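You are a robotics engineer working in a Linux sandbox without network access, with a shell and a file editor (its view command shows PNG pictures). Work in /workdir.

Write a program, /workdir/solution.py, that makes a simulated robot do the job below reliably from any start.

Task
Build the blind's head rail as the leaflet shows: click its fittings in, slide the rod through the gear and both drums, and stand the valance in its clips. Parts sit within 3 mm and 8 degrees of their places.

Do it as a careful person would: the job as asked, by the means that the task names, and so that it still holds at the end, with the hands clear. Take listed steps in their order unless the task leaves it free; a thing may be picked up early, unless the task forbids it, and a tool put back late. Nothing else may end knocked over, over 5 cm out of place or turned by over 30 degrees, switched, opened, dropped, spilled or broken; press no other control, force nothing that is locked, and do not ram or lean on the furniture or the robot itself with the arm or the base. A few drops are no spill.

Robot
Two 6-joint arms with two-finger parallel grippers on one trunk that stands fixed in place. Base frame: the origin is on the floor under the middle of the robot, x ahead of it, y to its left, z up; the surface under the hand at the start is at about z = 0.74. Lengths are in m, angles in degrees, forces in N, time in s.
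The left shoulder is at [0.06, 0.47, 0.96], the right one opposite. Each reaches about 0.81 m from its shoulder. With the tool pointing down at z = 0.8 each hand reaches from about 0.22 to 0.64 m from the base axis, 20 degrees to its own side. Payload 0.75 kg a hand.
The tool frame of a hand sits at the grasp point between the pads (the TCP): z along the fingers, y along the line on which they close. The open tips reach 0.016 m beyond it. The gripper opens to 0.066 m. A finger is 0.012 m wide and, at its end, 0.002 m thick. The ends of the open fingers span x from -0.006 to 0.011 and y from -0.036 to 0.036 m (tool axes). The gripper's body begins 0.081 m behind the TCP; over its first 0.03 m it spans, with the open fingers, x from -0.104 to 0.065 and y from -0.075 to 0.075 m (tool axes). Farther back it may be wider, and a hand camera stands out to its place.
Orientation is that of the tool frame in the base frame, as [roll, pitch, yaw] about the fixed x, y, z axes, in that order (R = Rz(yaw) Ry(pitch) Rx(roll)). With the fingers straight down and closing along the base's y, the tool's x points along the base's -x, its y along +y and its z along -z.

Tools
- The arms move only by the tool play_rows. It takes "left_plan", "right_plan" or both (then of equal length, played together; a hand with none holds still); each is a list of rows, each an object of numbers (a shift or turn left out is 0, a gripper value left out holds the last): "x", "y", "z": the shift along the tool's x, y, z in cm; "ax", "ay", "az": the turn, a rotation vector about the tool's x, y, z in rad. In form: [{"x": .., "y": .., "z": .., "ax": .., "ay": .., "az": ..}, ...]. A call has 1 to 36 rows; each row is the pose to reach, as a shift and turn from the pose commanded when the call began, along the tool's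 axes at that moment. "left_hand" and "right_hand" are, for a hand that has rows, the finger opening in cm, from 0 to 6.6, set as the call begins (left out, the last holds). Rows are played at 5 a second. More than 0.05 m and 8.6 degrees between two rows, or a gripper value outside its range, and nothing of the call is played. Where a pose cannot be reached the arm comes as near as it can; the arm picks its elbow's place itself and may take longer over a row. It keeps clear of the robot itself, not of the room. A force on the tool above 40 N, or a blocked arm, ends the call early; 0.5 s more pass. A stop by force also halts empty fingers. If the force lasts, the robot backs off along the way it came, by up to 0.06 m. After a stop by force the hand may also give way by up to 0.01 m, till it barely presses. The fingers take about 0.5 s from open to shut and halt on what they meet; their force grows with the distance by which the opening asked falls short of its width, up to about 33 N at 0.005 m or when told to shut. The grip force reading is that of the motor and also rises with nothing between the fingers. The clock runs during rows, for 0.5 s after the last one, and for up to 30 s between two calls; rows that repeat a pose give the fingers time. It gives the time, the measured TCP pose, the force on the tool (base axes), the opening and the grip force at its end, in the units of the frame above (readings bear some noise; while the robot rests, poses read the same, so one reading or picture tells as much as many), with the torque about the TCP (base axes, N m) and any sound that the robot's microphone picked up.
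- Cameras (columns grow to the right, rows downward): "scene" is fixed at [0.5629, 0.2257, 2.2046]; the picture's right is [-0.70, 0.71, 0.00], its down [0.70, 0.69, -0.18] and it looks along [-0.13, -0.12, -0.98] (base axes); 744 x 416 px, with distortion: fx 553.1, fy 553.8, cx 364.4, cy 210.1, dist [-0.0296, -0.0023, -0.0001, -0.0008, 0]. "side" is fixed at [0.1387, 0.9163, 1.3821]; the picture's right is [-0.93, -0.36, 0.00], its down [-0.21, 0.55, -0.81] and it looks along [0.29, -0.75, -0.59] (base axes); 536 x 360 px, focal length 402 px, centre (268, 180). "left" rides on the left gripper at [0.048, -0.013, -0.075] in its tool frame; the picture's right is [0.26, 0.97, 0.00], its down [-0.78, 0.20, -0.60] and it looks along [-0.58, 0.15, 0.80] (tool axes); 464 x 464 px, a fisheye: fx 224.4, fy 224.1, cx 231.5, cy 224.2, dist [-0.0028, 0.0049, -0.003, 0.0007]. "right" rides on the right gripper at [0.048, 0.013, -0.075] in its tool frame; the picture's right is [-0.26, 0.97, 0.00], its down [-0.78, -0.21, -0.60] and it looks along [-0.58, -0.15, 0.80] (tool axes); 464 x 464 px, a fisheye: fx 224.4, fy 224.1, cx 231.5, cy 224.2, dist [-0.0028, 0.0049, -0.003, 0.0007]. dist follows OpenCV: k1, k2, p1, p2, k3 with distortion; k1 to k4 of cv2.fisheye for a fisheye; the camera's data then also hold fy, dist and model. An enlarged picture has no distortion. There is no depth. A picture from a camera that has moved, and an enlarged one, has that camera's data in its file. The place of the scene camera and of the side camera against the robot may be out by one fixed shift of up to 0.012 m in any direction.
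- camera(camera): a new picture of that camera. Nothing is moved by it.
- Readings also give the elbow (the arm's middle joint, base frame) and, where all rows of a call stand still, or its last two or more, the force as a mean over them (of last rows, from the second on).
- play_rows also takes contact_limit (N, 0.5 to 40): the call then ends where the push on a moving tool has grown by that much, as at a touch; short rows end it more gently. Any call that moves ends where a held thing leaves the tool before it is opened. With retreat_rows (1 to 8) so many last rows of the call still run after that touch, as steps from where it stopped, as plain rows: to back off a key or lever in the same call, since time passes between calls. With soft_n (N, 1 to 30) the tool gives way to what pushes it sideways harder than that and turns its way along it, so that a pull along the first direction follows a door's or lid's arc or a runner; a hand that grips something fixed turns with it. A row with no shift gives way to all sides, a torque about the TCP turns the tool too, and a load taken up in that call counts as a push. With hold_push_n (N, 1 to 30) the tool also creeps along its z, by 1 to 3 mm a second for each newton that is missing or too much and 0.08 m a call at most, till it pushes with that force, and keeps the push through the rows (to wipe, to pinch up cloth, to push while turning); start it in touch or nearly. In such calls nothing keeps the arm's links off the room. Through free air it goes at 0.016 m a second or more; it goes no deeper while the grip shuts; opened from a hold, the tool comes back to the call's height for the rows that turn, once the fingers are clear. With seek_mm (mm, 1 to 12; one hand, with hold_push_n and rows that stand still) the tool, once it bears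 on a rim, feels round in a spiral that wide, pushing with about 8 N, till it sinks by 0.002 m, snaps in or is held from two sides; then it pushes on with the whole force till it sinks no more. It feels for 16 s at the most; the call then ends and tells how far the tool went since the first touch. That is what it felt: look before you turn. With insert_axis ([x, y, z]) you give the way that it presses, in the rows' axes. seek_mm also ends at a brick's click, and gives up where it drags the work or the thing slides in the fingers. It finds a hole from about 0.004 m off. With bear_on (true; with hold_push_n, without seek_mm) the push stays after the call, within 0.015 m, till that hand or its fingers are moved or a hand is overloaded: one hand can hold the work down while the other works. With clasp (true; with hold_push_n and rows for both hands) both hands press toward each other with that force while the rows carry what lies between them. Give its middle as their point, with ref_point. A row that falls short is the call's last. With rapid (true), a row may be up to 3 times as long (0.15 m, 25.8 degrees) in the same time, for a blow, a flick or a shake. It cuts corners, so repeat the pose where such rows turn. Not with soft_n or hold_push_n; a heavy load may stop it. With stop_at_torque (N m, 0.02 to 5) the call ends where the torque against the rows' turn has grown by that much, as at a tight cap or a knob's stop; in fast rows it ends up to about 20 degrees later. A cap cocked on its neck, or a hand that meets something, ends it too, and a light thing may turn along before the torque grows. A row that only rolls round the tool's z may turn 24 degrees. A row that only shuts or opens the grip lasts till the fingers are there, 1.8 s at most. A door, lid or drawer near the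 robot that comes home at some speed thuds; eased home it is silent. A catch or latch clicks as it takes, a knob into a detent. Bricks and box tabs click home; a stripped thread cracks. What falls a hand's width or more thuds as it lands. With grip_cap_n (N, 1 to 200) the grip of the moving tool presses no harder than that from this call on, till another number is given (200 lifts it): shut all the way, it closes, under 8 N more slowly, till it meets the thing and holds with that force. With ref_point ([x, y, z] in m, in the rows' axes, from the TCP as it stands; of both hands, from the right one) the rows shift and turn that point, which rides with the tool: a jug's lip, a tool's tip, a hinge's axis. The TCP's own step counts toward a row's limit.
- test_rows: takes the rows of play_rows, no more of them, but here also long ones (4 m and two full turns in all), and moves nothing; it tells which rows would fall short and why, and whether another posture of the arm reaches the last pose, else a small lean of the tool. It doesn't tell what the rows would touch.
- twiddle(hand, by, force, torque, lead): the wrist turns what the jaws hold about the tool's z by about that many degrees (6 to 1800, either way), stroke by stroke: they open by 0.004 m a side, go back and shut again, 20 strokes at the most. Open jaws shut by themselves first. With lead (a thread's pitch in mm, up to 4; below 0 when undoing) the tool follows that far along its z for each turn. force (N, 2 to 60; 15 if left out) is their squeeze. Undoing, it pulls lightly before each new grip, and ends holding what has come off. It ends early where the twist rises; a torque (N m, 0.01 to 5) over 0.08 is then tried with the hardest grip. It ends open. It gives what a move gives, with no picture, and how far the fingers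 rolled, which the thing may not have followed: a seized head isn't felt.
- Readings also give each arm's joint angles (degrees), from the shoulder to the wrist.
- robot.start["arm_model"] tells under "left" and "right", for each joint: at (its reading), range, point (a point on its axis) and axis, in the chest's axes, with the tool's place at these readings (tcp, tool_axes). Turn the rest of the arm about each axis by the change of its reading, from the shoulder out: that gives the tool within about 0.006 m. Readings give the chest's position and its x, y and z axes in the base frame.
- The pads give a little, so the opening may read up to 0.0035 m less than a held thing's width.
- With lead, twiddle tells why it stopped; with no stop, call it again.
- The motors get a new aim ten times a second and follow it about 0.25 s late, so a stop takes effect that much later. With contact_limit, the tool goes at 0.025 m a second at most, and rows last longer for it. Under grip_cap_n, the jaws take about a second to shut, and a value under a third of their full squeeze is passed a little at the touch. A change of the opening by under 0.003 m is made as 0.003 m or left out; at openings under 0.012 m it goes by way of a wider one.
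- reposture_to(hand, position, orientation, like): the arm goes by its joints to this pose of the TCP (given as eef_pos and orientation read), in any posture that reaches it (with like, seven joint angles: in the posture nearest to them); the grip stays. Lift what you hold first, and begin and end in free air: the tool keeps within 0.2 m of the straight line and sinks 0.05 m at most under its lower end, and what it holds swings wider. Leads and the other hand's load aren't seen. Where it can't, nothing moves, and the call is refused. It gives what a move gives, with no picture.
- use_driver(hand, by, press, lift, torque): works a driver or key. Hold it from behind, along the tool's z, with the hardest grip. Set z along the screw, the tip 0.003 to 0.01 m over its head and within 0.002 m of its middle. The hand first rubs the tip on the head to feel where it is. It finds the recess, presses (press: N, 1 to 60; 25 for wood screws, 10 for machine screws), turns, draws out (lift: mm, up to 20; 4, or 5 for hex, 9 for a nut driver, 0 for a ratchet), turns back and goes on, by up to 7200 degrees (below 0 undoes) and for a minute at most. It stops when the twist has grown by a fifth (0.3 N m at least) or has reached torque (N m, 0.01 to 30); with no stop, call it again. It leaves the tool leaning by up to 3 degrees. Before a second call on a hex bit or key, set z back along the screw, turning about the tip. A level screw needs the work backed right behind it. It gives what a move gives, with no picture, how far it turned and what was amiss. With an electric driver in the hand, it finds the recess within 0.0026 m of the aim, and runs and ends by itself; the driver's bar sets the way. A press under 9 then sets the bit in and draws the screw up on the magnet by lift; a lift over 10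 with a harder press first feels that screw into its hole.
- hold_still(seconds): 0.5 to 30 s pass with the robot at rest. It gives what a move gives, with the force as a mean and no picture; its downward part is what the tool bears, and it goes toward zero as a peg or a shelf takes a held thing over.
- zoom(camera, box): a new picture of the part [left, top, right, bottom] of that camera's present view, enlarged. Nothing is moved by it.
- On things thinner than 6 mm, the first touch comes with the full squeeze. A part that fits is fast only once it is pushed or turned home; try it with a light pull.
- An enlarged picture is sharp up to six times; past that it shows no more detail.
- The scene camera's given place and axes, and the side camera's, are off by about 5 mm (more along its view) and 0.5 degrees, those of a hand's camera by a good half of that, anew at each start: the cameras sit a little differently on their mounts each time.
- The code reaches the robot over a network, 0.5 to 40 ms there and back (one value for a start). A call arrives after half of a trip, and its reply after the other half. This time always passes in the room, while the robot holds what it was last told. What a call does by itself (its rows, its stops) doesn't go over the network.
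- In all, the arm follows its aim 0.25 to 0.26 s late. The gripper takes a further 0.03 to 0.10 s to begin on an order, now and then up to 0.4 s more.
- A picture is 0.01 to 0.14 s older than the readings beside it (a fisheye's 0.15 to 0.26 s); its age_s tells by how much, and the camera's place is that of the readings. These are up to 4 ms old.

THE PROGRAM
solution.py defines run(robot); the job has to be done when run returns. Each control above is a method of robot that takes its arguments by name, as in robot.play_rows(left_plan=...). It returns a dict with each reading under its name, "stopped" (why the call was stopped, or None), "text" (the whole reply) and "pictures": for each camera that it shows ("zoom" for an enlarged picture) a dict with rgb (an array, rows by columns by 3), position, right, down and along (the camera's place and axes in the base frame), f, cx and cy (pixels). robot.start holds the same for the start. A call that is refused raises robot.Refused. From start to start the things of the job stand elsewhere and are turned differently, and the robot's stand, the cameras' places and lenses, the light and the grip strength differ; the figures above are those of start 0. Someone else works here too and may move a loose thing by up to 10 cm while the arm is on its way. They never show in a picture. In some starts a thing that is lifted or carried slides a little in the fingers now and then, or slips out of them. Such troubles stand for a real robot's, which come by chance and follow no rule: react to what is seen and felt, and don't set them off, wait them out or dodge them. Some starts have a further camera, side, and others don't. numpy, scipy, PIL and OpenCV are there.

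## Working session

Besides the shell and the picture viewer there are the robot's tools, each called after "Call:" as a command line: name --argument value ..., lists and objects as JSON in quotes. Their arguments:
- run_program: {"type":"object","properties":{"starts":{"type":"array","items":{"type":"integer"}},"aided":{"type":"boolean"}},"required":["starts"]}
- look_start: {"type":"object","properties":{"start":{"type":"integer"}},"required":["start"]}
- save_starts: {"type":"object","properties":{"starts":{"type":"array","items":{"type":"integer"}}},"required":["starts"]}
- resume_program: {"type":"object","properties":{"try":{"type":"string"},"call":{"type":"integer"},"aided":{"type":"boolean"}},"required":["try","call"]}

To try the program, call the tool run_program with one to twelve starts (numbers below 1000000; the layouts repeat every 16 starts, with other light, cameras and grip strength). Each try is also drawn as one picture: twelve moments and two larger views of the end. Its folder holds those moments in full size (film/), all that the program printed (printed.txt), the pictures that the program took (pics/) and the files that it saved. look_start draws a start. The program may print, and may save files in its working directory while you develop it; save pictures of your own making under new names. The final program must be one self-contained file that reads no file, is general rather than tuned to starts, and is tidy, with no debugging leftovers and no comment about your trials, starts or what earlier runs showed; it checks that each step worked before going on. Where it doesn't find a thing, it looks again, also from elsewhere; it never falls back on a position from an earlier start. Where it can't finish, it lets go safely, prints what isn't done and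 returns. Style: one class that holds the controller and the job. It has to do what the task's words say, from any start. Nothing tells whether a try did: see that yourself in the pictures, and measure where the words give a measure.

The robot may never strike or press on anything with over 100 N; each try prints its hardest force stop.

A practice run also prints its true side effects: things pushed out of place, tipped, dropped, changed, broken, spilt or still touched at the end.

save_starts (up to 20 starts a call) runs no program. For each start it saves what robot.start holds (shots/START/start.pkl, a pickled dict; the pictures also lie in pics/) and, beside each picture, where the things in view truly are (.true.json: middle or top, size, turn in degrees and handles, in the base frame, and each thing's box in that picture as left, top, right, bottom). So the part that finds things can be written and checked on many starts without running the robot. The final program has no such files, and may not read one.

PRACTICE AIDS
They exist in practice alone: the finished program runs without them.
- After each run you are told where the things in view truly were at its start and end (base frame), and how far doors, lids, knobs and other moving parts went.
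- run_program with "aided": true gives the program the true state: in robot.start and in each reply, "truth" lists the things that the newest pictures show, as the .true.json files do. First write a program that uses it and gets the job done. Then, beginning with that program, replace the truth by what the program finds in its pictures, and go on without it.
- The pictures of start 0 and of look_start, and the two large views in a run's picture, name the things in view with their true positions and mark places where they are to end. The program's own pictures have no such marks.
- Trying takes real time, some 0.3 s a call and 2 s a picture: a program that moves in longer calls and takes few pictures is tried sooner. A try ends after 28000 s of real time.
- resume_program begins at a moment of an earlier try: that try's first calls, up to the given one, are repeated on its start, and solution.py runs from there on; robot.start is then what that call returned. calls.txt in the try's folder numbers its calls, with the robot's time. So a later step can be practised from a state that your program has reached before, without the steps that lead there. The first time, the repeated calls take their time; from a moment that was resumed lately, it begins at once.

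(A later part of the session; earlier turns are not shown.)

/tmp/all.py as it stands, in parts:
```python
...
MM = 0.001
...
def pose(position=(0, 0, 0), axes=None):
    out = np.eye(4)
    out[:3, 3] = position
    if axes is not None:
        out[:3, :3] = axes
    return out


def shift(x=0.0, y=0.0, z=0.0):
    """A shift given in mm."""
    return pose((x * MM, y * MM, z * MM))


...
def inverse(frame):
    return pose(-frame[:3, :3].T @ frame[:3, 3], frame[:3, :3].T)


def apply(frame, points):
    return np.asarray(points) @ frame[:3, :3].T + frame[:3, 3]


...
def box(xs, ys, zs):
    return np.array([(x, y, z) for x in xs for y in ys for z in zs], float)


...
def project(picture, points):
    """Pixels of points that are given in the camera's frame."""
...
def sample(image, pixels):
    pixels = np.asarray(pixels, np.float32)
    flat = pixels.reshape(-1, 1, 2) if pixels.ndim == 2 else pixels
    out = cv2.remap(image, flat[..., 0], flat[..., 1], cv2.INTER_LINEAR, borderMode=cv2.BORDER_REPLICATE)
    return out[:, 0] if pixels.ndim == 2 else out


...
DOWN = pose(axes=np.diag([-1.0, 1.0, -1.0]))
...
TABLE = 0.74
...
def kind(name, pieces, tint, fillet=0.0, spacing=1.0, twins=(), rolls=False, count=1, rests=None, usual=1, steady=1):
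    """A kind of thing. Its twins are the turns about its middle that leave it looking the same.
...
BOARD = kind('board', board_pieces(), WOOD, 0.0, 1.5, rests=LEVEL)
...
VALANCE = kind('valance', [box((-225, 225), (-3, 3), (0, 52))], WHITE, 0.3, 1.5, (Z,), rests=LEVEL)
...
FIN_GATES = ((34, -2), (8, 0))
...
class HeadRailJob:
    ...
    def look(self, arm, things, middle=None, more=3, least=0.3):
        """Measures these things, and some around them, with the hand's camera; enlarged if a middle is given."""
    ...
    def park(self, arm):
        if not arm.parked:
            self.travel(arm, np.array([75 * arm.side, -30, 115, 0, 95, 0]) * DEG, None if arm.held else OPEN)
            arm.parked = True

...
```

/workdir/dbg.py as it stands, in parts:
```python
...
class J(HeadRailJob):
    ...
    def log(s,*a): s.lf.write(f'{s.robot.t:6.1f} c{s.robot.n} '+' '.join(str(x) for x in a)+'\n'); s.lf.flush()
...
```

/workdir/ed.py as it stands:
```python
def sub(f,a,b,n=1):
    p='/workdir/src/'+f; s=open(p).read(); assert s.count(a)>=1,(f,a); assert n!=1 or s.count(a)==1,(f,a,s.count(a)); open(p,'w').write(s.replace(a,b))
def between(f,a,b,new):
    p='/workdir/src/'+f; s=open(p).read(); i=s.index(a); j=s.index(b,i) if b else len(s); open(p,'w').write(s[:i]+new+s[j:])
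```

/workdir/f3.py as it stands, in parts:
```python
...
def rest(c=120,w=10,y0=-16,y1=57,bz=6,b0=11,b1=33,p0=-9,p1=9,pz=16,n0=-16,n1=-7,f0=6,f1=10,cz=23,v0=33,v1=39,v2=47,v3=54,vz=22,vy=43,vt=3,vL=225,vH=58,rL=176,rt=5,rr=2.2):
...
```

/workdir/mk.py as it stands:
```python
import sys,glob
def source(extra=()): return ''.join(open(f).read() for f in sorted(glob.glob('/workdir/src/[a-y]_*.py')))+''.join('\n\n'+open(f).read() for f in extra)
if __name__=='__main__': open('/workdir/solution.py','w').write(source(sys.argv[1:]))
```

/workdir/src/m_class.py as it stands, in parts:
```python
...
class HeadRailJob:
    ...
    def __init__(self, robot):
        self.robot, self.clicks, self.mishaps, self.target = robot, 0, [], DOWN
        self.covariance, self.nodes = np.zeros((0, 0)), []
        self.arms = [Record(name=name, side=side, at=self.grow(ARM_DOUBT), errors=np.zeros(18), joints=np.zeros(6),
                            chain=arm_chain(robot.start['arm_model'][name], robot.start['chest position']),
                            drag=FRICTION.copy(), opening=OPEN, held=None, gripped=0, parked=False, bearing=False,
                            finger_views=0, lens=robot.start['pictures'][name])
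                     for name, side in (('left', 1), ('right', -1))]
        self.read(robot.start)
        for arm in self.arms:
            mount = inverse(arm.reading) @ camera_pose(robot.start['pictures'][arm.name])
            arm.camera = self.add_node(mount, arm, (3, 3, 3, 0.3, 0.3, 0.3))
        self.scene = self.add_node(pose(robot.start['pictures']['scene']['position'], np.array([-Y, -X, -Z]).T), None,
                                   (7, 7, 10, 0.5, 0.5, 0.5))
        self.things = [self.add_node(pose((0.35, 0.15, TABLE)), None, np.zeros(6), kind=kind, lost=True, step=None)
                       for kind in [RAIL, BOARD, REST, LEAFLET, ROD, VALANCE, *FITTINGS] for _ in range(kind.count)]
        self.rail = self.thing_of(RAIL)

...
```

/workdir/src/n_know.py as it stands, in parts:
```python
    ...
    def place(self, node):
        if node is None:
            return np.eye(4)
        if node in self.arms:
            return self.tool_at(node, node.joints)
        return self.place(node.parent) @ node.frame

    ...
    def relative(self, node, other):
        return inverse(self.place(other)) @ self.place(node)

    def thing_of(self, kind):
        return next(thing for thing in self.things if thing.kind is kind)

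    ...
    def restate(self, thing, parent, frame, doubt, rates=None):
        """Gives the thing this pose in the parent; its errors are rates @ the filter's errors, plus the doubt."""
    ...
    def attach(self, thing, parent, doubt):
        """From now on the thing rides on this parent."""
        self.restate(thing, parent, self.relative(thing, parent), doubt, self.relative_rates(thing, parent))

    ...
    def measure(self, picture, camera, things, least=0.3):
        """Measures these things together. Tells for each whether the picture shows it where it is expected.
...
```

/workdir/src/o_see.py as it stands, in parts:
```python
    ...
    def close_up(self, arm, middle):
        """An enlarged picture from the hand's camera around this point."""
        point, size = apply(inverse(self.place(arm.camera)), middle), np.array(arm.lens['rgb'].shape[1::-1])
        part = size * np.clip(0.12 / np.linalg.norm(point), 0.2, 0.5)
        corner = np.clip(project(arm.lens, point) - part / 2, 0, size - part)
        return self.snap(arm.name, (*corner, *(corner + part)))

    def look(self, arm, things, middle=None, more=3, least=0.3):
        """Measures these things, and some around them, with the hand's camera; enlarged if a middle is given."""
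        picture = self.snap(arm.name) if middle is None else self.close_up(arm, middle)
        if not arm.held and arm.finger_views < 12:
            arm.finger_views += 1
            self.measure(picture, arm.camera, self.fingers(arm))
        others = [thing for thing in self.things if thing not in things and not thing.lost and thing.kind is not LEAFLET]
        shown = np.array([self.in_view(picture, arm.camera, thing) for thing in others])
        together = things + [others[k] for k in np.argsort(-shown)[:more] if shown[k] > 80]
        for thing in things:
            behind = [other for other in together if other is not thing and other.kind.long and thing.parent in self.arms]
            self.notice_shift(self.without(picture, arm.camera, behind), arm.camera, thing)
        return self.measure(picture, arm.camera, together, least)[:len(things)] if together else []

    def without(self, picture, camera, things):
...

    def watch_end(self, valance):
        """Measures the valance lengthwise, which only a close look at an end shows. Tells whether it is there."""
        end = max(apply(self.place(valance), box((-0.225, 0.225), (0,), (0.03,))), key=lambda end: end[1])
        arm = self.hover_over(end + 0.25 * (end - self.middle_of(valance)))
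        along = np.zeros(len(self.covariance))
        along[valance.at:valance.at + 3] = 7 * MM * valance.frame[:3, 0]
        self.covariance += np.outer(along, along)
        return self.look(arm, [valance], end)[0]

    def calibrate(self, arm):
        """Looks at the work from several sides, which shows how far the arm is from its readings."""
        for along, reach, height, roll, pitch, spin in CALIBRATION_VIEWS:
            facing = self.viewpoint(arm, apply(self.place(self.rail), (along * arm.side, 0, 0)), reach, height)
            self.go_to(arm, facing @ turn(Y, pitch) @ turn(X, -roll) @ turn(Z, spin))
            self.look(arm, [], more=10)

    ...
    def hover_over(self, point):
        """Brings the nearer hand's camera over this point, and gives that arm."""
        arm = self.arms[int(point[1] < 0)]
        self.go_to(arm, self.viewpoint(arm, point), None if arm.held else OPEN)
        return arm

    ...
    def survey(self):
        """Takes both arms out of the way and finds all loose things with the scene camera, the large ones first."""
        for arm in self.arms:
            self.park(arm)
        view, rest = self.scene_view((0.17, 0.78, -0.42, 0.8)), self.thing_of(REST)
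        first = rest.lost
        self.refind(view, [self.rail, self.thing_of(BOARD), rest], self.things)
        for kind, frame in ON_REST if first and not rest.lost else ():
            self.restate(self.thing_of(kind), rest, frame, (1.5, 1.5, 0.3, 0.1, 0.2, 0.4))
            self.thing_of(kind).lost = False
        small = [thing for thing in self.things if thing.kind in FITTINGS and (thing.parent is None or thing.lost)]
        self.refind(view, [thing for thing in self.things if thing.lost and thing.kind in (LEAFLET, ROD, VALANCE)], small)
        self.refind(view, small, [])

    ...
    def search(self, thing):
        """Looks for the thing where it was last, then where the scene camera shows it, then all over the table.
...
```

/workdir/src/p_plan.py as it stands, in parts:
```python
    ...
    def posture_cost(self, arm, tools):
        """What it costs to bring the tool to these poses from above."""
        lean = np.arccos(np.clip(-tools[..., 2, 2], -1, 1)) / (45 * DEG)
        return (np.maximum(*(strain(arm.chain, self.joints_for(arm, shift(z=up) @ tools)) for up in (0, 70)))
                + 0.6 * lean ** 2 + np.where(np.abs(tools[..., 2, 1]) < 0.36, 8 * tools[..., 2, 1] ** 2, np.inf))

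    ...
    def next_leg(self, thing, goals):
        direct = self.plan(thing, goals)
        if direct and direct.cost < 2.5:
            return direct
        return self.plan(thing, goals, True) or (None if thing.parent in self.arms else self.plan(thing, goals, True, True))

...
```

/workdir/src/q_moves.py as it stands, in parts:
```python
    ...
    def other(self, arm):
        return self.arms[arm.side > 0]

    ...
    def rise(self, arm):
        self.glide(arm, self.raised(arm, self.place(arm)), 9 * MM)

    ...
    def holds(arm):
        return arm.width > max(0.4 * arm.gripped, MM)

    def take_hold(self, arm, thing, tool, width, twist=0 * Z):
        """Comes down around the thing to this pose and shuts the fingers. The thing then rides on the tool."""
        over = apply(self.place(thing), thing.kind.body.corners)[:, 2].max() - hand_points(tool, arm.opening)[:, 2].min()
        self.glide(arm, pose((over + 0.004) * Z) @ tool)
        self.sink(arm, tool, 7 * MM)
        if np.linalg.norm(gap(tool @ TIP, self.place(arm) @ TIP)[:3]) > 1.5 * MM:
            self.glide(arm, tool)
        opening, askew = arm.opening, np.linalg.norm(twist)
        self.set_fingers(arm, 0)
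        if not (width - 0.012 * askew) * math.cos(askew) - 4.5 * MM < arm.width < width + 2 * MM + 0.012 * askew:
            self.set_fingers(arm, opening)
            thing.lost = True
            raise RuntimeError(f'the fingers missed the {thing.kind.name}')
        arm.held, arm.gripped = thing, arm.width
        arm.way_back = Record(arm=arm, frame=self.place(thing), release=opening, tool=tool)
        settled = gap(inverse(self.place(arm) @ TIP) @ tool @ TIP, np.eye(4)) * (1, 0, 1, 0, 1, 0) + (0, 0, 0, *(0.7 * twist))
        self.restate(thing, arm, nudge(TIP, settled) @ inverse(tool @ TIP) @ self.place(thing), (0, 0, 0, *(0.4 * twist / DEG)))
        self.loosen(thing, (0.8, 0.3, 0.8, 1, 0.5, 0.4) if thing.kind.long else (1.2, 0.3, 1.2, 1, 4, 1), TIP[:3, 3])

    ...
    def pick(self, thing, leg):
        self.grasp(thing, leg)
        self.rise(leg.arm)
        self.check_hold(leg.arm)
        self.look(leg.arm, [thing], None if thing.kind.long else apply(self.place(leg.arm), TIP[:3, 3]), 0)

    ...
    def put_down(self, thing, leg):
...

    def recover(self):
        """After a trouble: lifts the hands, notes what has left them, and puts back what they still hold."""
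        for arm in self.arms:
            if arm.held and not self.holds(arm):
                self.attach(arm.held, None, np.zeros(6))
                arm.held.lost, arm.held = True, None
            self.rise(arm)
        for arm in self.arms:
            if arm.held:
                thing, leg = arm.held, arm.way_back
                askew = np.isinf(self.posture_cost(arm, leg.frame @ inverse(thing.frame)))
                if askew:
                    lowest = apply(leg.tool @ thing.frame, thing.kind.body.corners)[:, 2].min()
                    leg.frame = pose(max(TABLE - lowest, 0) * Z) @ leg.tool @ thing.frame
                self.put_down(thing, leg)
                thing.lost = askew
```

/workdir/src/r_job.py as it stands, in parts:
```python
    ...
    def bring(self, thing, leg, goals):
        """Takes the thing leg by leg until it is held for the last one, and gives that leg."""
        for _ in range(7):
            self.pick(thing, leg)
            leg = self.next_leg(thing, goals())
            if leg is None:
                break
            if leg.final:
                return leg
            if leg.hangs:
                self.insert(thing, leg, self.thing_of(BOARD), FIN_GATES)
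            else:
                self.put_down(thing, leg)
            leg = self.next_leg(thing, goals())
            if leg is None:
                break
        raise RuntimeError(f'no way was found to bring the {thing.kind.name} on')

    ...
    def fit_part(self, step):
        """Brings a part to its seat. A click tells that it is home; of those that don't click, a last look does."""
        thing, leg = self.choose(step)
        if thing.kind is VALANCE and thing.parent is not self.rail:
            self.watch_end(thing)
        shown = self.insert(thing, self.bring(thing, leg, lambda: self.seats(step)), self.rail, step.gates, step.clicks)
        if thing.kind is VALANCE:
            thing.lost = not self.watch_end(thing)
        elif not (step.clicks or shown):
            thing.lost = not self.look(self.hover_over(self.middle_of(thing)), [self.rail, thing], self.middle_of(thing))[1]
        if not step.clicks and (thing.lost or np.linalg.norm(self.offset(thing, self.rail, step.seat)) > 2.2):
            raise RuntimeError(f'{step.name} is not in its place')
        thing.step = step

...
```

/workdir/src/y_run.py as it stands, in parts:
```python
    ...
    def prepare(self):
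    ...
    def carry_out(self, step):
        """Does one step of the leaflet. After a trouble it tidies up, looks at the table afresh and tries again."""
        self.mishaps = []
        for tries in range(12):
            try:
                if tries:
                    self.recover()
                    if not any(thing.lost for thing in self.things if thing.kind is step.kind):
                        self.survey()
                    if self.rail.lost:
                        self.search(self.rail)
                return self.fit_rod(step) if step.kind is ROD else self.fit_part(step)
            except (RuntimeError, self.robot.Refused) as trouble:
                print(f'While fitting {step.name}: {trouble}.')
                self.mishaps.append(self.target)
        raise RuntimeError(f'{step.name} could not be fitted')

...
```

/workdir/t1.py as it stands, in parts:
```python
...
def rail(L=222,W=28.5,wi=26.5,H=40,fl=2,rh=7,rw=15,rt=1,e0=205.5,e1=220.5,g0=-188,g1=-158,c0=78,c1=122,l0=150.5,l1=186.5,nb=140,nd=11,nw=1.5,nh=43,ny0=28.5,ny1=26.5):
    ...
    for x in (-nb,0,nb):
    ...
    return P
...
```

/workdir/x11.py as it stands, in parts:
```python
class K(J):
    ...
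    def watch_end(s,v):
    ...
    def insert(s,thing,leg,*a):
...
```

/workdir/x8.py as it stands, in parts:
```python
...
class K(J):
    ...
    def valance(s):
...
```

```bash
cd /workdir && grep -H -E "TROUBLE|NOTE|SHIFT [a-z]+  " runs/027_start*/log.txt runs/030_start*/log.txt | grep -v -E "click this way|plat " | cut -c6-190 | head -90; echo; sed -n 1,200p runs/031_start76/log.txt | grep -v -E "sink|offset|bear|SOUND|fingers" | cut -c1-170 | head -60
```

```text
027_start60/log.txt: 611.5 c295   SHIFT rod  [ 2.4 -4.4 -0.3  0.  -0.4  0.2]
027_start60/log.txt: 675.1 c320 TROUBLE the fingers missed the end plate
027_start60/log.txt: 796.4 c380 TROUBLE the end plate does not go in
027_start60/log.txt: 827.9 c399   NOTE clip [467.6 426.3 747.9] -> [471.4 389.9 747.9] up [ 1.  0. -0.] f0.83 c0.48 m6.1
027_start61/log.txt:1230.4 c602   SHIFT clip  [-2.9 -3.4 -0.5  0.2  2.2 -2. ]
027_start62/log.txt: 201.8 c83 TROUBLE the cord lock is not where it was
027_start62/log.txt: 206.9 c89   NOTE lock [ 583.9 -169.   755.8] -> [ 527.7 -136.1  755.8] up [-0. -0.  1.] f0.54 c0.61 m5.0
027_start63/log.txt: 132.6 c48 TROUBLE the fingers missed the tilt gear
027_start63/log.txt: 142.4 c54   NOTE gear [263.9 452.7 753. ] -> [263.6 453.7 753. ] up [-1.  0.  0.] f0.73 c0.81 m5.8
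027_start63/log.txt: 162.0 c65 TROUBLE the fingers missed the tilt gear
027_start63/log.txt: 168.2 c71   NOTE gear [263.3 452.9 753. ] -> [263.4 453.5 753. ] up [-1.  0. -0.] f0.72 c0.81 m5.8
027_start63/log.txt: 192.0 c82 TROUBLE the fingers missed the tilt gear
027_start63/log.txt: 201.7 c88   NOTE gear [263.4 452.8 753. ] -> [264.3 453.3 753. ] up [-1. -0. -0.] f0.72 c0.78 m5.7
027_start63/log.txt: 223.0 c99 TROUBLE the fingers missed the tilt gear
027_start63/log.txt: 229.2 c105   NOTE gear [263.3 452.9 753. ] -> [263.7 453.3 753. ] up [-1. -0.  0.] f0.73 c0.79 m5.8
027_start63/log.txt: 254.6 c116 TROUBLE the fingers missed the tilt gear
027_start63/log.txt: 264.3 c122   NOTE gear [263.3 452.8 753. ] -> [262.4 453.4 753. ] up [-1.  0.  0.] f0.73 c0.78 m5.8
027_start63/log.txt: 286.4 c133 TROUBLE the fingers missed the tilt gear
027_start63/log.txt: 292.4 c139   NOTE gear [262.1 452.8 753. ] -> [262.5 453.5 753. ] up [-1.  0.  0.] f0.74 c0.79 m5.9
027_start63/log.txt: 317.4 c150 TROUBLE the fingers missed the tilt gear
027_start63/log.txt: 327.2 c156   NOTE gear [262.7 452.9 753. ] -> [262.8 453.2 753. ] up [-1.  0.  0.] f0.74 c0.76 m5.9
027_start64/log.txt: 196.0 c77   SHIFT rail  [-1.2  4.7  0.   0.1  0.  -0.2]
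027_start64/log.txt: 905.9 c421 TROUBLE no way was found to bring the end plate on
027_start64/log.txt: 971.9 c456 TROUBLE no way was found to bring the end plate on
027_start64/log.txt:1038.6 c490 TROUBLE the fingers missed the end plate
027_start64/log.txt:1055.1 c502 TROUBLE no way was found to bring the right end plate to its place
027_start64/log.txt:1096.6 c537 TROUBLE no way was found to bring the right end plate to its place
027_start64/log.txt:1138.9 c572 TROUBLE no way was found to bring the right end plate to its place
027_start64/log.txt:1182.1 c607 TROUBLE no way was found to bring the right end plate to its place
027_start65/log.txt: 821.6 c387   SHIFT rail  [ 2.7  0.4 -0.   0.   0.  -0. ]
027_start66/log.txt: 830.5 c417 TROUBLE the end plate does not go in
027_start67/log.txt: 592.5 c268   SHIFT rail  [ 0.2 -1.7  0.   0.   0.   0. ]
027_start67/log.txt: 907.6 c417 TROUBLE no way was found to bring the right end plate to its place
027_start67/log.txt: 953.5 c436 TROUBLE no way was found to bring the right end plate to its place
027_start67/log.txt: 997.0 c455 TROUBLE no way was found to bring the right end plate to its place
027_start67/log.txt:1040.3 c474 TROUBLE no way was found to bring the right end plate to its place
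027_start67/log.txt:1084.0 c493 TROUBLE no way was found to bring the right end plate to its place
027_start67/log.txt:1130.2 c512 TROUBLE no way was found to bring the right end plate to its place
027_start67/log.txt:1174.4 c531 TROUBLE no way was found to bring the right end plate to its place
027_start68/log.txt: 610.1 c294   SHIFT rod  [-0.  -4.  -0.  -0.  -0.  -0.7]
027_start69/log.txt:1031.4 c492 TROUBLE no way was found to bring the end plate on
027_start69/log.txt:1096.1 c523 TROUBLE no way was found to bring the end plate on
027_start69/log.txt:1162.1 c554 TROUBLE no way was found to bring the end plate on
027_start69/log.txt:1225.5 c583 TROUBLE no way was found to bring the end plate on
027_start69/log.txt:1291.0 c614 TROUBLE no way was found to bring the end plate on
027_start70/log.txt: 346.2 c162   NOTE crad [535.  365.5 757.3] -> [534.6 365.8 757.3] up [-0.  0.  1.] f0.73 c0.56 m7.2
027_start70/log.txt:1351.2 c642 TROUBLE no way was found to bring the right valance clip to its place
027_start70/log.txt:1364.6 c659   NOTE clip [688.8 112.2 747.9] -> [688.7 112.2 747.9] up [1. 0. 0.] f0.62 c0.52 m4.9
027_start70/log.txt:1566.6 c756 TROUBLE the valance clip is nowhere to be seen
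027_start70/log.txt:1583.6 c773   NOTE clip [688.5 112.1 747.9] -> [688.5 112.2 747.9] up [1. 0. 0.] f0.62 c0.53 m4.9
027_start70/log.txt:1784.3 c870 TROUBLE the valance clip is nowhere to be seen
027_start70/log.txt:1801.2 c887   NOTE clip [688.4 112.1 747.9] -> [688.4 112.1 747.9] up [1. 0. 0.] f0.63 c0.53 m5.0
027_start70/log.txt:2001.8 c984 TROUBLE the valance clip is nowhere to be seen
027_start70/log.txt:2018.7 c1001   NOTE clip [688.3 112.  747.9] -> [688.3 112.  747.9] up [1. 0. 0.] f0.62 c0.53 m4.9
027_start70/log.txt:2219.1 c1098 TROUBLE the valance clip is nowhere to be seen
027_start70/log.txt:2235.9 c1115   NOTE clip [688.3 112.  747.9] -> [688.3 112.  747.9] up [1. 0. 0.] f0.62 c0.53 m4.9
027_start70/log.txt:2436.4 c1212 TROUBLE the valance clip is nowhere to be seen
027_start70/log.txt:2453.2 c1229   NOTE clip [688.3 112.  747.9] -> [688.3 112.  747.9] up [1. 0. 0.] f0.63 c0.53 m5.0
027_start70/log.txt:2654.0 c1326 TROUBLE the valance clip is nowhere to be seen
027_start70/log.txt:2670.9 c1343   NOTE clip [688.2 112.  747.9] -> [688.2 112.  747.9] up [1. 0. 0.] f0.63 c0.53 m5.0
027_start71/log.txt:1055.1 c548 TROUBLE the end plate does not go in
027_start71/log.txt:1177.2 c613   SHIFT boar  [-0.8 -1.1  0.  -0.  -0.  -0.6]
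030_start72/log.txt: 156.0 c62 TROUBLE the fingers missed the tilt gear
030_start72/log.txt: 165.3 c68   NOTE gear [314.3 612.4 753. ] -> [395.1 660.7 753. ] up [-1.  0. -0.] f0.33 c0.64 m1.6
030_start73/log.txt: 986.0 c471   SHIFT clip  [ 0.4 -2.3 -0.1 -0.3  0.2  2.1]
030_start73/log.txt:1040.5 c493 TROUBLE the valance clip is not where it was
030_start73/log.txt:1049.2 c499   NOTE clip [270.  -10.  747.9] -> [236.  -12.7 747.9] up [ 1. -0.  0.] f0.85 c0.49 m6.8
030_start73/log.txt:1064.4 c505 TROUBLE the right arm was stopped: out of reach
030_start74/log.txt: 768.5 c359   SHIFT rail  [-1.2 -2.   0.   0.   0.   0.2]
030_start74/log.txt:1662.2 c795   NOTE clip [690.1 189.9 747.9] -> [690.1 190.1 747.9] up [ 1. -0.  0.] f0.61 c0.50 m4.5
030_start74/log.txt:1799.8 c889   NOTE clip [690.  190.1 747.9] -> [690.  190.  747.9] up [ 1. -0. -0.] f0.61 c0.52 m4.5
030_start75/log.txt: 353.9 c169   NOTE crad [372.9 326.7 757.3] -> [373.  326.8 757.3] up [0. 0. 1.] f0.81 c0.78 m7.7
030_start75/log.txt: 353.9 c169   NOTE drum [440.6  81.2 753. ] -> [446.9 153.9 753. ] up [-0. -0.  1.] f0.51 c0.75 m3.0
030_start75/log.txt: 376.1 c182   NOTE crad [373.  326.8 757.3] -> [372.1 326.6 757.3] up [ 0. -0.  1.] f0.56 c0.66 m5.6
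030_start76/log.txt: 499.9 c243 TROUBLE the fingers missed the drum cover
030_start76/log.txt: 510.3 c249   NOTE cove [ 523.7 -164.2  749.9] -> [ 520.2 -165.2  749.9] up [ 0. -0.  1.] f0.84 c0.81 m7.4
030_start76/log.txt: 599.1 c299   SHIFT rail  [-1.2 -4.3  0.   0.  -0.   0.1]
030_start76/log.txt: 825.2 c410   NOTE clip [469.2 424.3 747.8] -> [470.5 408.8 747.9] up [ 1.  0. -0.] f0.89 c0.59 m6.7
030_start77/log.txt: 468.4 c232 TROUBLE the left arm was stopped: out of reach
030_start77/log.txt:1326.1 c643   SHIFT clip  [-3.1 -3.8 -0.8 -3.   0.7 -2.5]
030_start77/log.txt:1448.4 c704 TROUBLE no way was found to bring the valance on
030_start77/log.txt:1507.4 c745   SHIFT rail  [ 7.7 -0.8 -0.   0.   0.  -1.1]
030_start79/log.txt: 567.8 c279 TROUBLE the tilt rod is not where it was
030_start79/log.txt: 583.3 c296   NOTE rod [507.9 243.6 759.1] -> [506.3 239.3 743. ] up [0. 0. 1.] f0.74 c0.22 m5.8
030_start79/log.txt: 606.8 c313   NOTE rod [506.2 239.3 743. ] -> [510.9 246.  743. ] up [0. 0. 1.] f0.48 c0.37 m3.9
030_start79/log.txt: 606.8 c314 TROUBLE no way was found to bring the tilt rod to the gear
030_start79/log.txt: 617.2 c326 TROUBLE no way was found to bring the tilt rod to the gear
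030_start79/log.txt: 624.4 c337 TROUBLE no way was found to bring the tilt rod to the gear
030_start79/log.txt: 631.3 c348 TROUBLE no way was found to bring the tilt rod to the gear
030_start79/log.txt: 638.3 c359 TROUBLE no way was found to bring the tilt rod to the gear

   1.4 c2 SURVEY
  21.5 c16   lost []
  38.7 c18   look1 rail60[11.6  0.5  7. ] boar66[  3.8 -10.3   0.7] vala93 crad54 rest49 crad62 gear64 rod81 clip48 drum53
  44.2 c20   look2 rail62[-3.1  0.7  1. ] rest47[-0.6 -0.2 -0.4] boar59 vala89 rod69 lock54 crad51 clip54 cove71 crad52
  48.6 c22   look3 rail58[ 1.7  2.8 -0.7] vala73[ 2.   3.2 -0.6] rest46 rod70 crad52 crad61 gear61 boar70 drum57 clip51
  54.8 c24   look4 vala93[ 0.   0.6 -0.8] rest55[ 0.1  0.4 -0.8] rail61 rod74 crad61 crad55 gear50 boar65 clip84 drum49
  60.5 c26   look5 rail65[ 0.8 -0.3  0.4] rest54[1.  0.1 0.5] boar72 rod57 vala92 lock58 clip52 cove72 cove69 drum39
  82.5 c31   look6 rail57[ 9.1 -3.  -0.8] vala57[10.9 -6.7 -1.9] rest57 rod74 lock67 cove71 plat60 cove71 clip76 plat78
  89.9 c33   look7 rail59[-1.9 -0.1 -0. ] boar60[-2.2 -0.8  0.9] rest54 lock57 rod86 cove73 clip64 cove74 vala92 plat58
  95.2 c35   look8 rail45[-1.4  1.2 -1. ] boar77[-1.6  0.7 -0.8] lock66 clip69 cove71 vala37 plat79 cove68 rest33 plat78
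 101.4 c37   look9 rail65[ 0.4 -0.1 -0.4] lock67[ 0.2  0.1 -0.1] cove74 cove76 clip68 clip59 plat50 plat80
 106.9 c39   look10 rail57[-0.2 -0.3  0.1] lock54[ 0.  -0.4  0.1] clip66 cove74 cove70 clip63 plat63 plat83 boar76 vala63
 106.9 c39 RAIL at [470.8 160.1 740.1]
 127.0 c44   look11 rail69[-0.3  0.2 -0.3] boar65[-0.   0.4 -0.1] rod85 vala93
 137.8 c51   look12 rail72[4.8 5.  0.2] boar57[ 0.4 -0.4  0.1] rod71 vala89
 137.8 c51 RAIL now [459.3 153.3 740.1]
 137.8 c51 CHECKPOINT prep rail [459.3 153.3 740.1]
 137.8 c51 PICK clip left w9 o25 tw0 legs2 cost3.5 [469.2 423.2 747.9] z [  0.   0. -10.]
 146.0 c53   look13 clip68[0.9 1.2 1.4] rail56[1.7 1.  1.2] crad71 gear70
 157.5 c61   look14 clip72[ 0.6 -0.6 -0.1]
 157.5 c61   in hand [-0.2  0.1 -1.1 -0.2  0.6  0.6]
 157.5 c61 PUT clip [546.9 459.9 747.9]
 162.4 c63   look15 clip65[ 0.  -0.1 -0.1] crad3[-0.4  0.1 -0.2] vala92 rest60
 170.7 c67 PICK clip left w9 o25 tw0 legs1 cost1.7 [540.  480.  747.9] z [ 1.4 -7.8 -6.1]
 174.1 c69   look16 clip23[0.1 0.  0.3] rail60[ 0.3 -0.1  0.6] crad3 rest56
 174.1 c69 TROUBLE the valance clip is not where it was
 177.0 c71 INSPECT clip [540.  480.1 740. ]
 182.7 c73   look17 rest69[-1.6 -0.4 -0.7] crad4[-1.6 -0.4 -0.5] vala94
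 182.7 c75   NOTE clip [540.3 479.9 747.9] -> [541.3 477.3 747.9] up [ 1.  0. -0.] f0.70 c0.64 m5.0
 182.7 c76   look18 clip76[ 1.1  0.1 -0.6] crad3[ 0.9  0.2 -0.7] crad70 rail35
 182.7 c76   -> True
 182.7 c76 PICK clip left w9 o25 tw0 legs1 cost2.1 [542.  477.6 747.9] z [ 1.  -6.  -7.9]
 192.1 c78   look19 clip65[-1.3 -0.1  0.1] rail72[-0.2 -1.   0.8] vala78 crad0
 208.3 c88 INSPECT clip [541.2 478.2 740. ]
 213.5 c90   look20 rest71[ 0.5  0.3 -0.3] crad5[ 0.3  0.2 -0.2] vala94
 213.5 c92   NOTE clip [541.2 478.2 747.9] -> [556.4 464.  747.9] up [1. 0. 0.] f0.68 c0.64 m4.8
 213.5 c93   look21 clip77[0.1 0.2 0. ] rail71[-0.4  0.   0.2] rest75 vala95
 213.5 c93   -> True
 213.5 c93 PICK clip left w9 o25 tw0 legs1 cost3.2 [556.6 464.2 747.9] z [-2.6 -2.8 -9.2]
 221.7 c95   look22 clip77[-0.8  0.5  0.4] crad1[-0.9  0.3  0.5] vala96 rest48
 231.3 c101   look23 clip84[-0.3  0.6  1. ]
 231.3 c101   in hand [-0.4  0.2  1.7 -1.4  0.8  0.3]
 231.3 c101 PUT clip [553.9 496.1 747.9]
 241.8 c104   look24 clip78[-0.  0. -0.] vala83[ 0.7 -0.7  0.9] crad1 rail62
 249.9 c108 PICK clip left w9 o15 tw0 legs1 cost1.8 [540.  480.  747.9] z [ 6.1  5.1 -6.1]
 259.9 c111   look25 clip68[ 1.  -1.   0.2] crad2[-0.4  0.3  0.1] crad54 vala87
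 268.1 c116   look26 clip62[0.4 0.5 1. ]
 268.1 c116   in hand [-0.7  0.   0.4 -0.5 -0.5  0.3]
 268.1 c116 INSERT clip on rail release25 z [-0.2  6.2 -7.9]
 275.2 c118   look27 rail57[ 0.7 -0.5 -0.7] clip69[-0.   0.1 -0. ] boar48 crad5 vala91
 277.5 c120   look28 clip72[ 0. -0. -0.] rail65[-0.2  0.4  0.2] boar62 rest59 drum64
 281.1 c123   look29 clip76[ 0.  0. -0.] rail65[0.2 0.2 0. ] boar70
 293.6 c132   look30 rail64[ 0.3 -0.5 -0. ] clip68[ 0.2 -0.8  0.1] boar62 rest56 drum61
 293.6 c132   seated True [-138.6  -29.     1.8] [-0.1  0.3  1.1]
 293.6 c132 CHECKPOINT s11 rail [459.4 153.5 740.1]
 293.6 c132 PICK clip left w9 o25 tw0 legs2 cost5.1 [379.6  75.5 748.3] z [  0.3   0.1 -10. ]
 301.2 c134   look31 clip70[-0.6  0.  -0.5] rail58[-0.5  0.5  0.2] boar63 lock57
 309.5 c139   look32 clip67[-0.3 -0.6 -0.2]
 309.5 c139   in hand [-0.2  0.1 -0.3  0.3 -1.3  0.9]
 309.5 c139 PUT clip [546.9 459.9 747.9]
```

```bash
cd /workdir && cat > i4.py <<'E'
import glob,re,collections
for f in sorted(glob.glob('runs/027*/log.txt')+glob.glob('runs/030*/log.txt')+glob.glob('runs/026*/log.txt')):
    out=[]
    for l in open(f):
        m=re.match(r'\s*([\d.]+) c(\d+)   look(\d+) (.*)',l)
        if m:
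            items=re.findall(r'([a-z]+)(\d+)(\[[^\]]*\])?',m[4])
            for k,(n,v,b) in enumerate(items):
                if int(v)<12 and n not in('rail','rod','vala','rest','boar'): out.append(f'{m[3]}:{n}{v}'+('*' if k==0 else ''))
    print(f[5:16],len(out),' '.join(out[:16]))
E
python3 i4.py
```

```text
026_start51 0 
027_start60 8 73:clip2 82:clip1 83:clip2 84:clip3 85:clip4 86:clip4 87:clip2 88:clip3
027_start61 0 
027_start62 1 20:lock6*
027_start63 0 
027_start64 1 20:clip11
027_start65 3 2:crad5 67:clip4 69:clip4
027_start66 0 
027_start67 0 
027_start68 0 
027_start69 4 57:crad0 68:clip1 70:clip11 72:clip8
027_start70 0 
027_start71 0 
030_start72 1 2:gear1
030_start73 1 108:clip8*
030_start74 0 
030_start75 8 31:drum0 32:drum0 33:drum0 79:plat3 81:clip5 83:plat7 85:clip5 87:clip3
030_start76 2 89:clip10 90:clip9
030_start77 0 
030_start78 0 
030_start79 0 
030_start80 1 20:clip7
030_start81 0 
030_start82 0 
030_start83 0 
```

```bash
cd /workdir && grep -H -E "left the tool|slipped|SOUND.*(thud|fall)" runs/0[12]*/log.txt runs/03*/log.txt | cut -c6-200 | head -30; cat > e9.py <<'E'
from ed import *
between('o_see.py','    def watch_end(self','    def calibrate','''    def watch_end(self, valance):
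        """Measures the valance on the rail lengthwise, by where its bright top ends. Tells whether that end shows."""
        arm, along = self.hover_over(apply(self.place(self.rail), (-0.18, -0.02, 0))), np.arange(-30, 30, 0.25)
        line = box((along - 225) * np.sign(valance.frame[0, 0]), (0,), (52,)) * MM
        end = apply(self.place(valance), line.mean(0))
        if not all(self.look(arm, [self.rail, valance], end)):
            return False
        picture = prepare(self.close_up(arm, end))
        light = np.log(sample(picture['smooth'], project(picture, apply(self.relative(valance, arm.camera), line))).mean(1) + 4)
        steps = light[12:] - light[:-12]
        self.restate(valance, self.rail, shift(along[steps.argmax() + 6]) @ valance.frame, (0.7, 0.3, 0.3, 0.5, 0.1, 0.1))
        return steps.max() > 0.25

''')
sub('r_job.py','''        if thing.kind is VALANCE and thing.parent is not self.rail:
            self.watch_end(thing)
''','')
sub('p_plan.py',"+ 0.6 * lean ** 2 + np.where(","+ 0.6 * lean ** 2 + 12 * np.maximum(lean - 1.25, 0)\n                + np.where(")
between('q_moves.py','    def recover(self)',None,'''    def put_back(self, arm):
        """Puts the held thing back as it lay. If the arm can't do that, the hand lets go where it took hold."""
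        thing, leg = arm.held, arm.way_back
        if not leg.tried and np.isfinite(self.posture_cost(arm, leg.frame @ inverse(thing.frame))):
            leg.tried = True
            return self.put_down(thing, leg)
        lowest = apply(leg.tool @ thing.frame, thing.kind.body.corners)[:, 2].min()
        leg.frame = pose(max(TABLE - lowest, 0) * Z) @ leg.tool @ thing.frame
        self.put_down(thing, leg)
        thing.lost = True

    def recover(self):
        """After a trouble: lifts the hands, notes what has left them, and puts back what they still hold."""
        for arm in self.arms:
            if arm.held and not self.holds(arm):
                self.attach(arm.held, None, np.zeros(6))
                arm.held.lost, arm.held = True, None
            self.rise(arm)
        for arm in self.arms:
            if arm.held:
                self.put_back(arm)
''')
sub('q_moves.py',"release=opening, tool=tool)","release=opening, tool=tool, tried=False)")
sub('o_see.py','''        return self.measure(picture, arm.camera, together, least)[:len(things)] if together else []
''','''        good = self.measure(picture, arm.camera, together, least) if together else []
        self.disturbed |= any(other.parent is None and other.found < 0.12 for other in together[len(things):])
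        return good[:len(things)]
''')
sub('o_see.py','''        first = rest.lost
''','''        first, self.disturbed = rest.lost, False
''')
sub('m_class.py',"self.robot, self.clicks, self.mishaps, self.target = robot, 0, [], DOWN","self.robot, self.clicks, self.mishaps, self.target, self.disturbed = robot, 0, [], DOWN, False")
sub('m_class.py',"kind=kind, lost=True, step=None)","kind=kind, lost=True, step=None, found=1)")
between('r_job.py','        for _ in range(7):\n            self.pick','        raise RuntimeError(f\'no way was found to bring the {thing.kind.name} on','''        for _ in range(14):
            if thing.parent not in self.arms:
                self.pick(thing, leg)
            elif leg.final:
                return leg
            elif leg.hangs:
                self.insert(thing, leg, self.thing_of(BOARD), FIN_GATES)
            else:
                self.put_down(thing, leg)
            if self.disturbed:
                self.survey()
            leg = self.next_leg(thing, goals())
            if leg is None:
                break
''')
sub('y_run.py','''                    if not any(thing.lost for thing in self.things if thing.kind is step.kind):
                        self.survey()
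                    if self.rail.lost:
                        self.search(self.rail)
''','''                    self.disturbed |= not any(thing.lost for thing in self.things if thing.kind is step.kind)
                if self.disturbed:
                    self.survey()
                if self.rail.lost:
                    self.search(self.rail)
''')
E
python3 e9.py && python3 mk.py dbg.py x11.py && python3 -c "import solution"; grep -n "found" src/n_know.py
```

```text
021_start24/log.txt: 515.0 c241 STOP stopped in row 20 (left hand): the held thing left the tool; the commanded pose is now the measured one
021_start24/log.txt:RuntimeError: the left arm was stopped: stopped in row 20 (left hand): the held thing left the tool; the commanded pose is now the measured one
023_start46/log.txt: 532.9 c254 STOP stopped in row 13 (left hand): the held thing left the tool; the commanded pose is now the measured one
023_start46/log.txt: 533.6 c255 TROUBLE the left arm was stopped: stopped in row 13 (left hand): the held thing left the tool; the commanded pose is now the measured one
024_start55/log.txt: 133.4 c46 STOP stopped in row 7 (left hand): the held thing left the tool; the commanded pose is now the measured one
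024_start55/log.txt: 134.1 c47 TROUBLE the left arm was stopped: stopped in row 7 (left hand): the held thing left the tool; the commanded pose is now the measured one
024_start57/log.txt: 175.8 c69 STOP stopped in row 8 (left hand): the held thing left the tool; the commanded pose is now the measured one
024_start57/log.txt: 176.5 c70 TROUBLE the left arm was stopped: stopped in row 8 (left hand): the held thing left the tool; the commanded pose is now the measured one
030_start73/log.txt:1017.9 c487   SOUND heard: thud
030_start82/log.txt:1624.4 c831 STOP stopped in row 9 (left hand): the held thing left the tool; the commanded pose is now the measured one
030_start82/log.txt:1625.1 c832 TROUBLE the left arm was stopped: stopped in row 9 (left hand): the held thing left the tool; the commanded pose is now the measured one
031_start82/log.txt: 354.4 c176 STOP stopped in row 9 (left hand): the held thing left the tool; the commanded pose is now the measured one
031_start82/log.txt: 355.1 c177 TROUBLE the left arm was stopped: stopped in row 9 (left hand): the held thing left the tool; the commanded pose is now the measured one
126:        found = [(thing.kind.body, self.place(thing)) for thing in self.things if thing not in but and not thing.lost]
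129:                found.append((PALM, self.place(arm)))
131:                    found += [(body, self.place(finger)) for body in (root, finger.kind.body)
133:        return found + [(PLATFORM, np.eye(4))]
171:        good = (fit.found > [least / 2 if thing.kind is ROD else least for thing in things]) & (fit.amount > 15)
173:        for thing, found in zip(things, fit.found):
174:            thing.found = found
```

```bash
cd /workdir && for r in 021_start24 023_start46 024_start55 024_start57 030_start82; do echo == $r; grep -B8 -A14 -m1 "left the tool" runs/$r/log.txt | grep -E "PICK|PUT|INSERT|STOP|NOTE|CHECK|SOUND|fingers|INSPECT" | cut -c1-170; done; cat > e10.py <<'E'
from ed import *
between('y_run.py','''        try:
            self.recover()
            for arm in self.arms:
                self.park(arm)''','        undone =','''        for _ in range(3):
            try:
                self.recover()
                for arm in self.arms:
                    self.park(arm)
                break
            except Exception as trouble:
                print(f'While clearing the hands: {trouble}.')
''')
E
python3 e10.py; python3 mk.py dbg.py x11.py
```

```text
== 021_start24
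 476.4 c228   fingers 19.8 -> 19.8
 478.7 c229 PICK cove left w10 o26 legs1 cost0.3 [270. -20. 740.] z [ -0.  -0. -10.]
 507.4 c238   fingers 0.0 -> 8.7
 509.9 c240 INSERT cove release26 z [ -0.1  -0.  -10. ]
 515.0 c241 STOP stopped in row 20 (left hand): the held thing left the tool; the commanded pose is now the measured one
    s.log('INSERT',short(thing),f'release{leg.release/MM:.0f}','z',(leg.frame@inverse(thing.frame))[:3,2]*10); r=super().insert(thing,leg,gates); s.log('  seated',thing.f
== 023_start46
 495.2 c241   fingers 19.8 -> 19.8
 497.8 c242 PICK cove left w10 o26 legs1 cost0.4 [260.  -30.  749.9] z [  0.  -0. -10.]
 526.3 c251   fingers 0.0 -> 9.0
 529.2 c253 INSERT cove release26 z [ -0.1   0.1 -10. ]
 532.9 c254 STOP stopped in row 13 (left hand): the held thing left the tool; the commanded pose is now the measured one
== 024_start55
 108.5 c38 CHECKPOINT prep rail [418.  262.8 740. ]
 108.5 c38 PICK gear left w46 o62 tw0 legs3 cost4.1 [397.  560.6 753. ] z [  0.   0. -10.]
 130.9 c45   fingers 0.0 -> 45.8
 133.4 c46 STOP stopped in row 7 (left hand): the held thing left the tool; the commanded pose is now the measured one
 136.7 c49 INSPECT gear [396.5 561.2 740. ]
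 138.8 c53   NOTE gear [396.6 561.2 810. ] -> [387.  569.5 753. ] up [-1. -0. -0.] f0.64 c0.73 m5.1
 138.8 c54 PICK gear left w46 o62 tw0 legs3 cost4.1 [387.  569.6 753. ] z [  0.   0. -10.]
 148.3 c59   fingers 0.0 -> 47.3
 151.2 c61 PUT gear [572.9 559.2 753. ]
== 024_start57
 138.6 c50 PUT gear [480. 390. 740.]
 154.1 c58   fingers 61.0 -> 60.8
 156.7 c59 PICK gear left w26 o42 tw0 legs1 cost-0.0 [480.  390.  756.8] z [  0.   0. -10.]
 173.3 c68   fingers 0.0 -> 25.2
 175.8 c69 STOP stopped in row 8 (left hand): the held thing left the tool; the commanded pose is now the measured one
 179.3 c72 INSPECT gear [480.6 390.1 740. ]
 181.7 c76   NOTE gear [480.7 390.  817.8] -> [482.1 433.9 753. ] up [-1.  0. -0.] f0.62 c0.63 m4.7
 181.7 c77 PICK gear left w46 o62 tw0 legs2 cost2.6 [482.  434.2 753. ] z [-0.4 -7.1 -7.1]
 195.3 c83   fingers 0.0 -> 45.0
 198.2 c85 PUT gear [480. 390. 740.]
== 030_start82
1608.7 c821   fingers 24.6 -> 24.6
1610.8 c823 CHECKPOINT s13 rail [511.8 246.2 740.1]
1610.8 c823 PICK vala left w6 o22 tw0 legs1 cost1.3 [636.1 229.1 772. ] z [ 0.2 -3.8 -9.2]
1621.8 c830   fingers 0.0 -> 5.4
1624.4 c831 STOP stopped in row 9 (left hand): the held thing left the tool; the commanded pose is now the measured one
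1627.8 c834 INSPECT vala [636.3 229.3 740. ]
1640.6 c849   NOTE vala [636.3 229.2 834. ] -> [651.  234.9 766. ] up [-0. -0.  1.] f0.93 c0.66 m16.7
1640.6 c849 INSPECT vala [651.  234.9 766. ]
1650.1 c853 INSPECT vala [620. 225. 740.]
1652.2 c857 INSPECT vala [620. 400. 740.]
```

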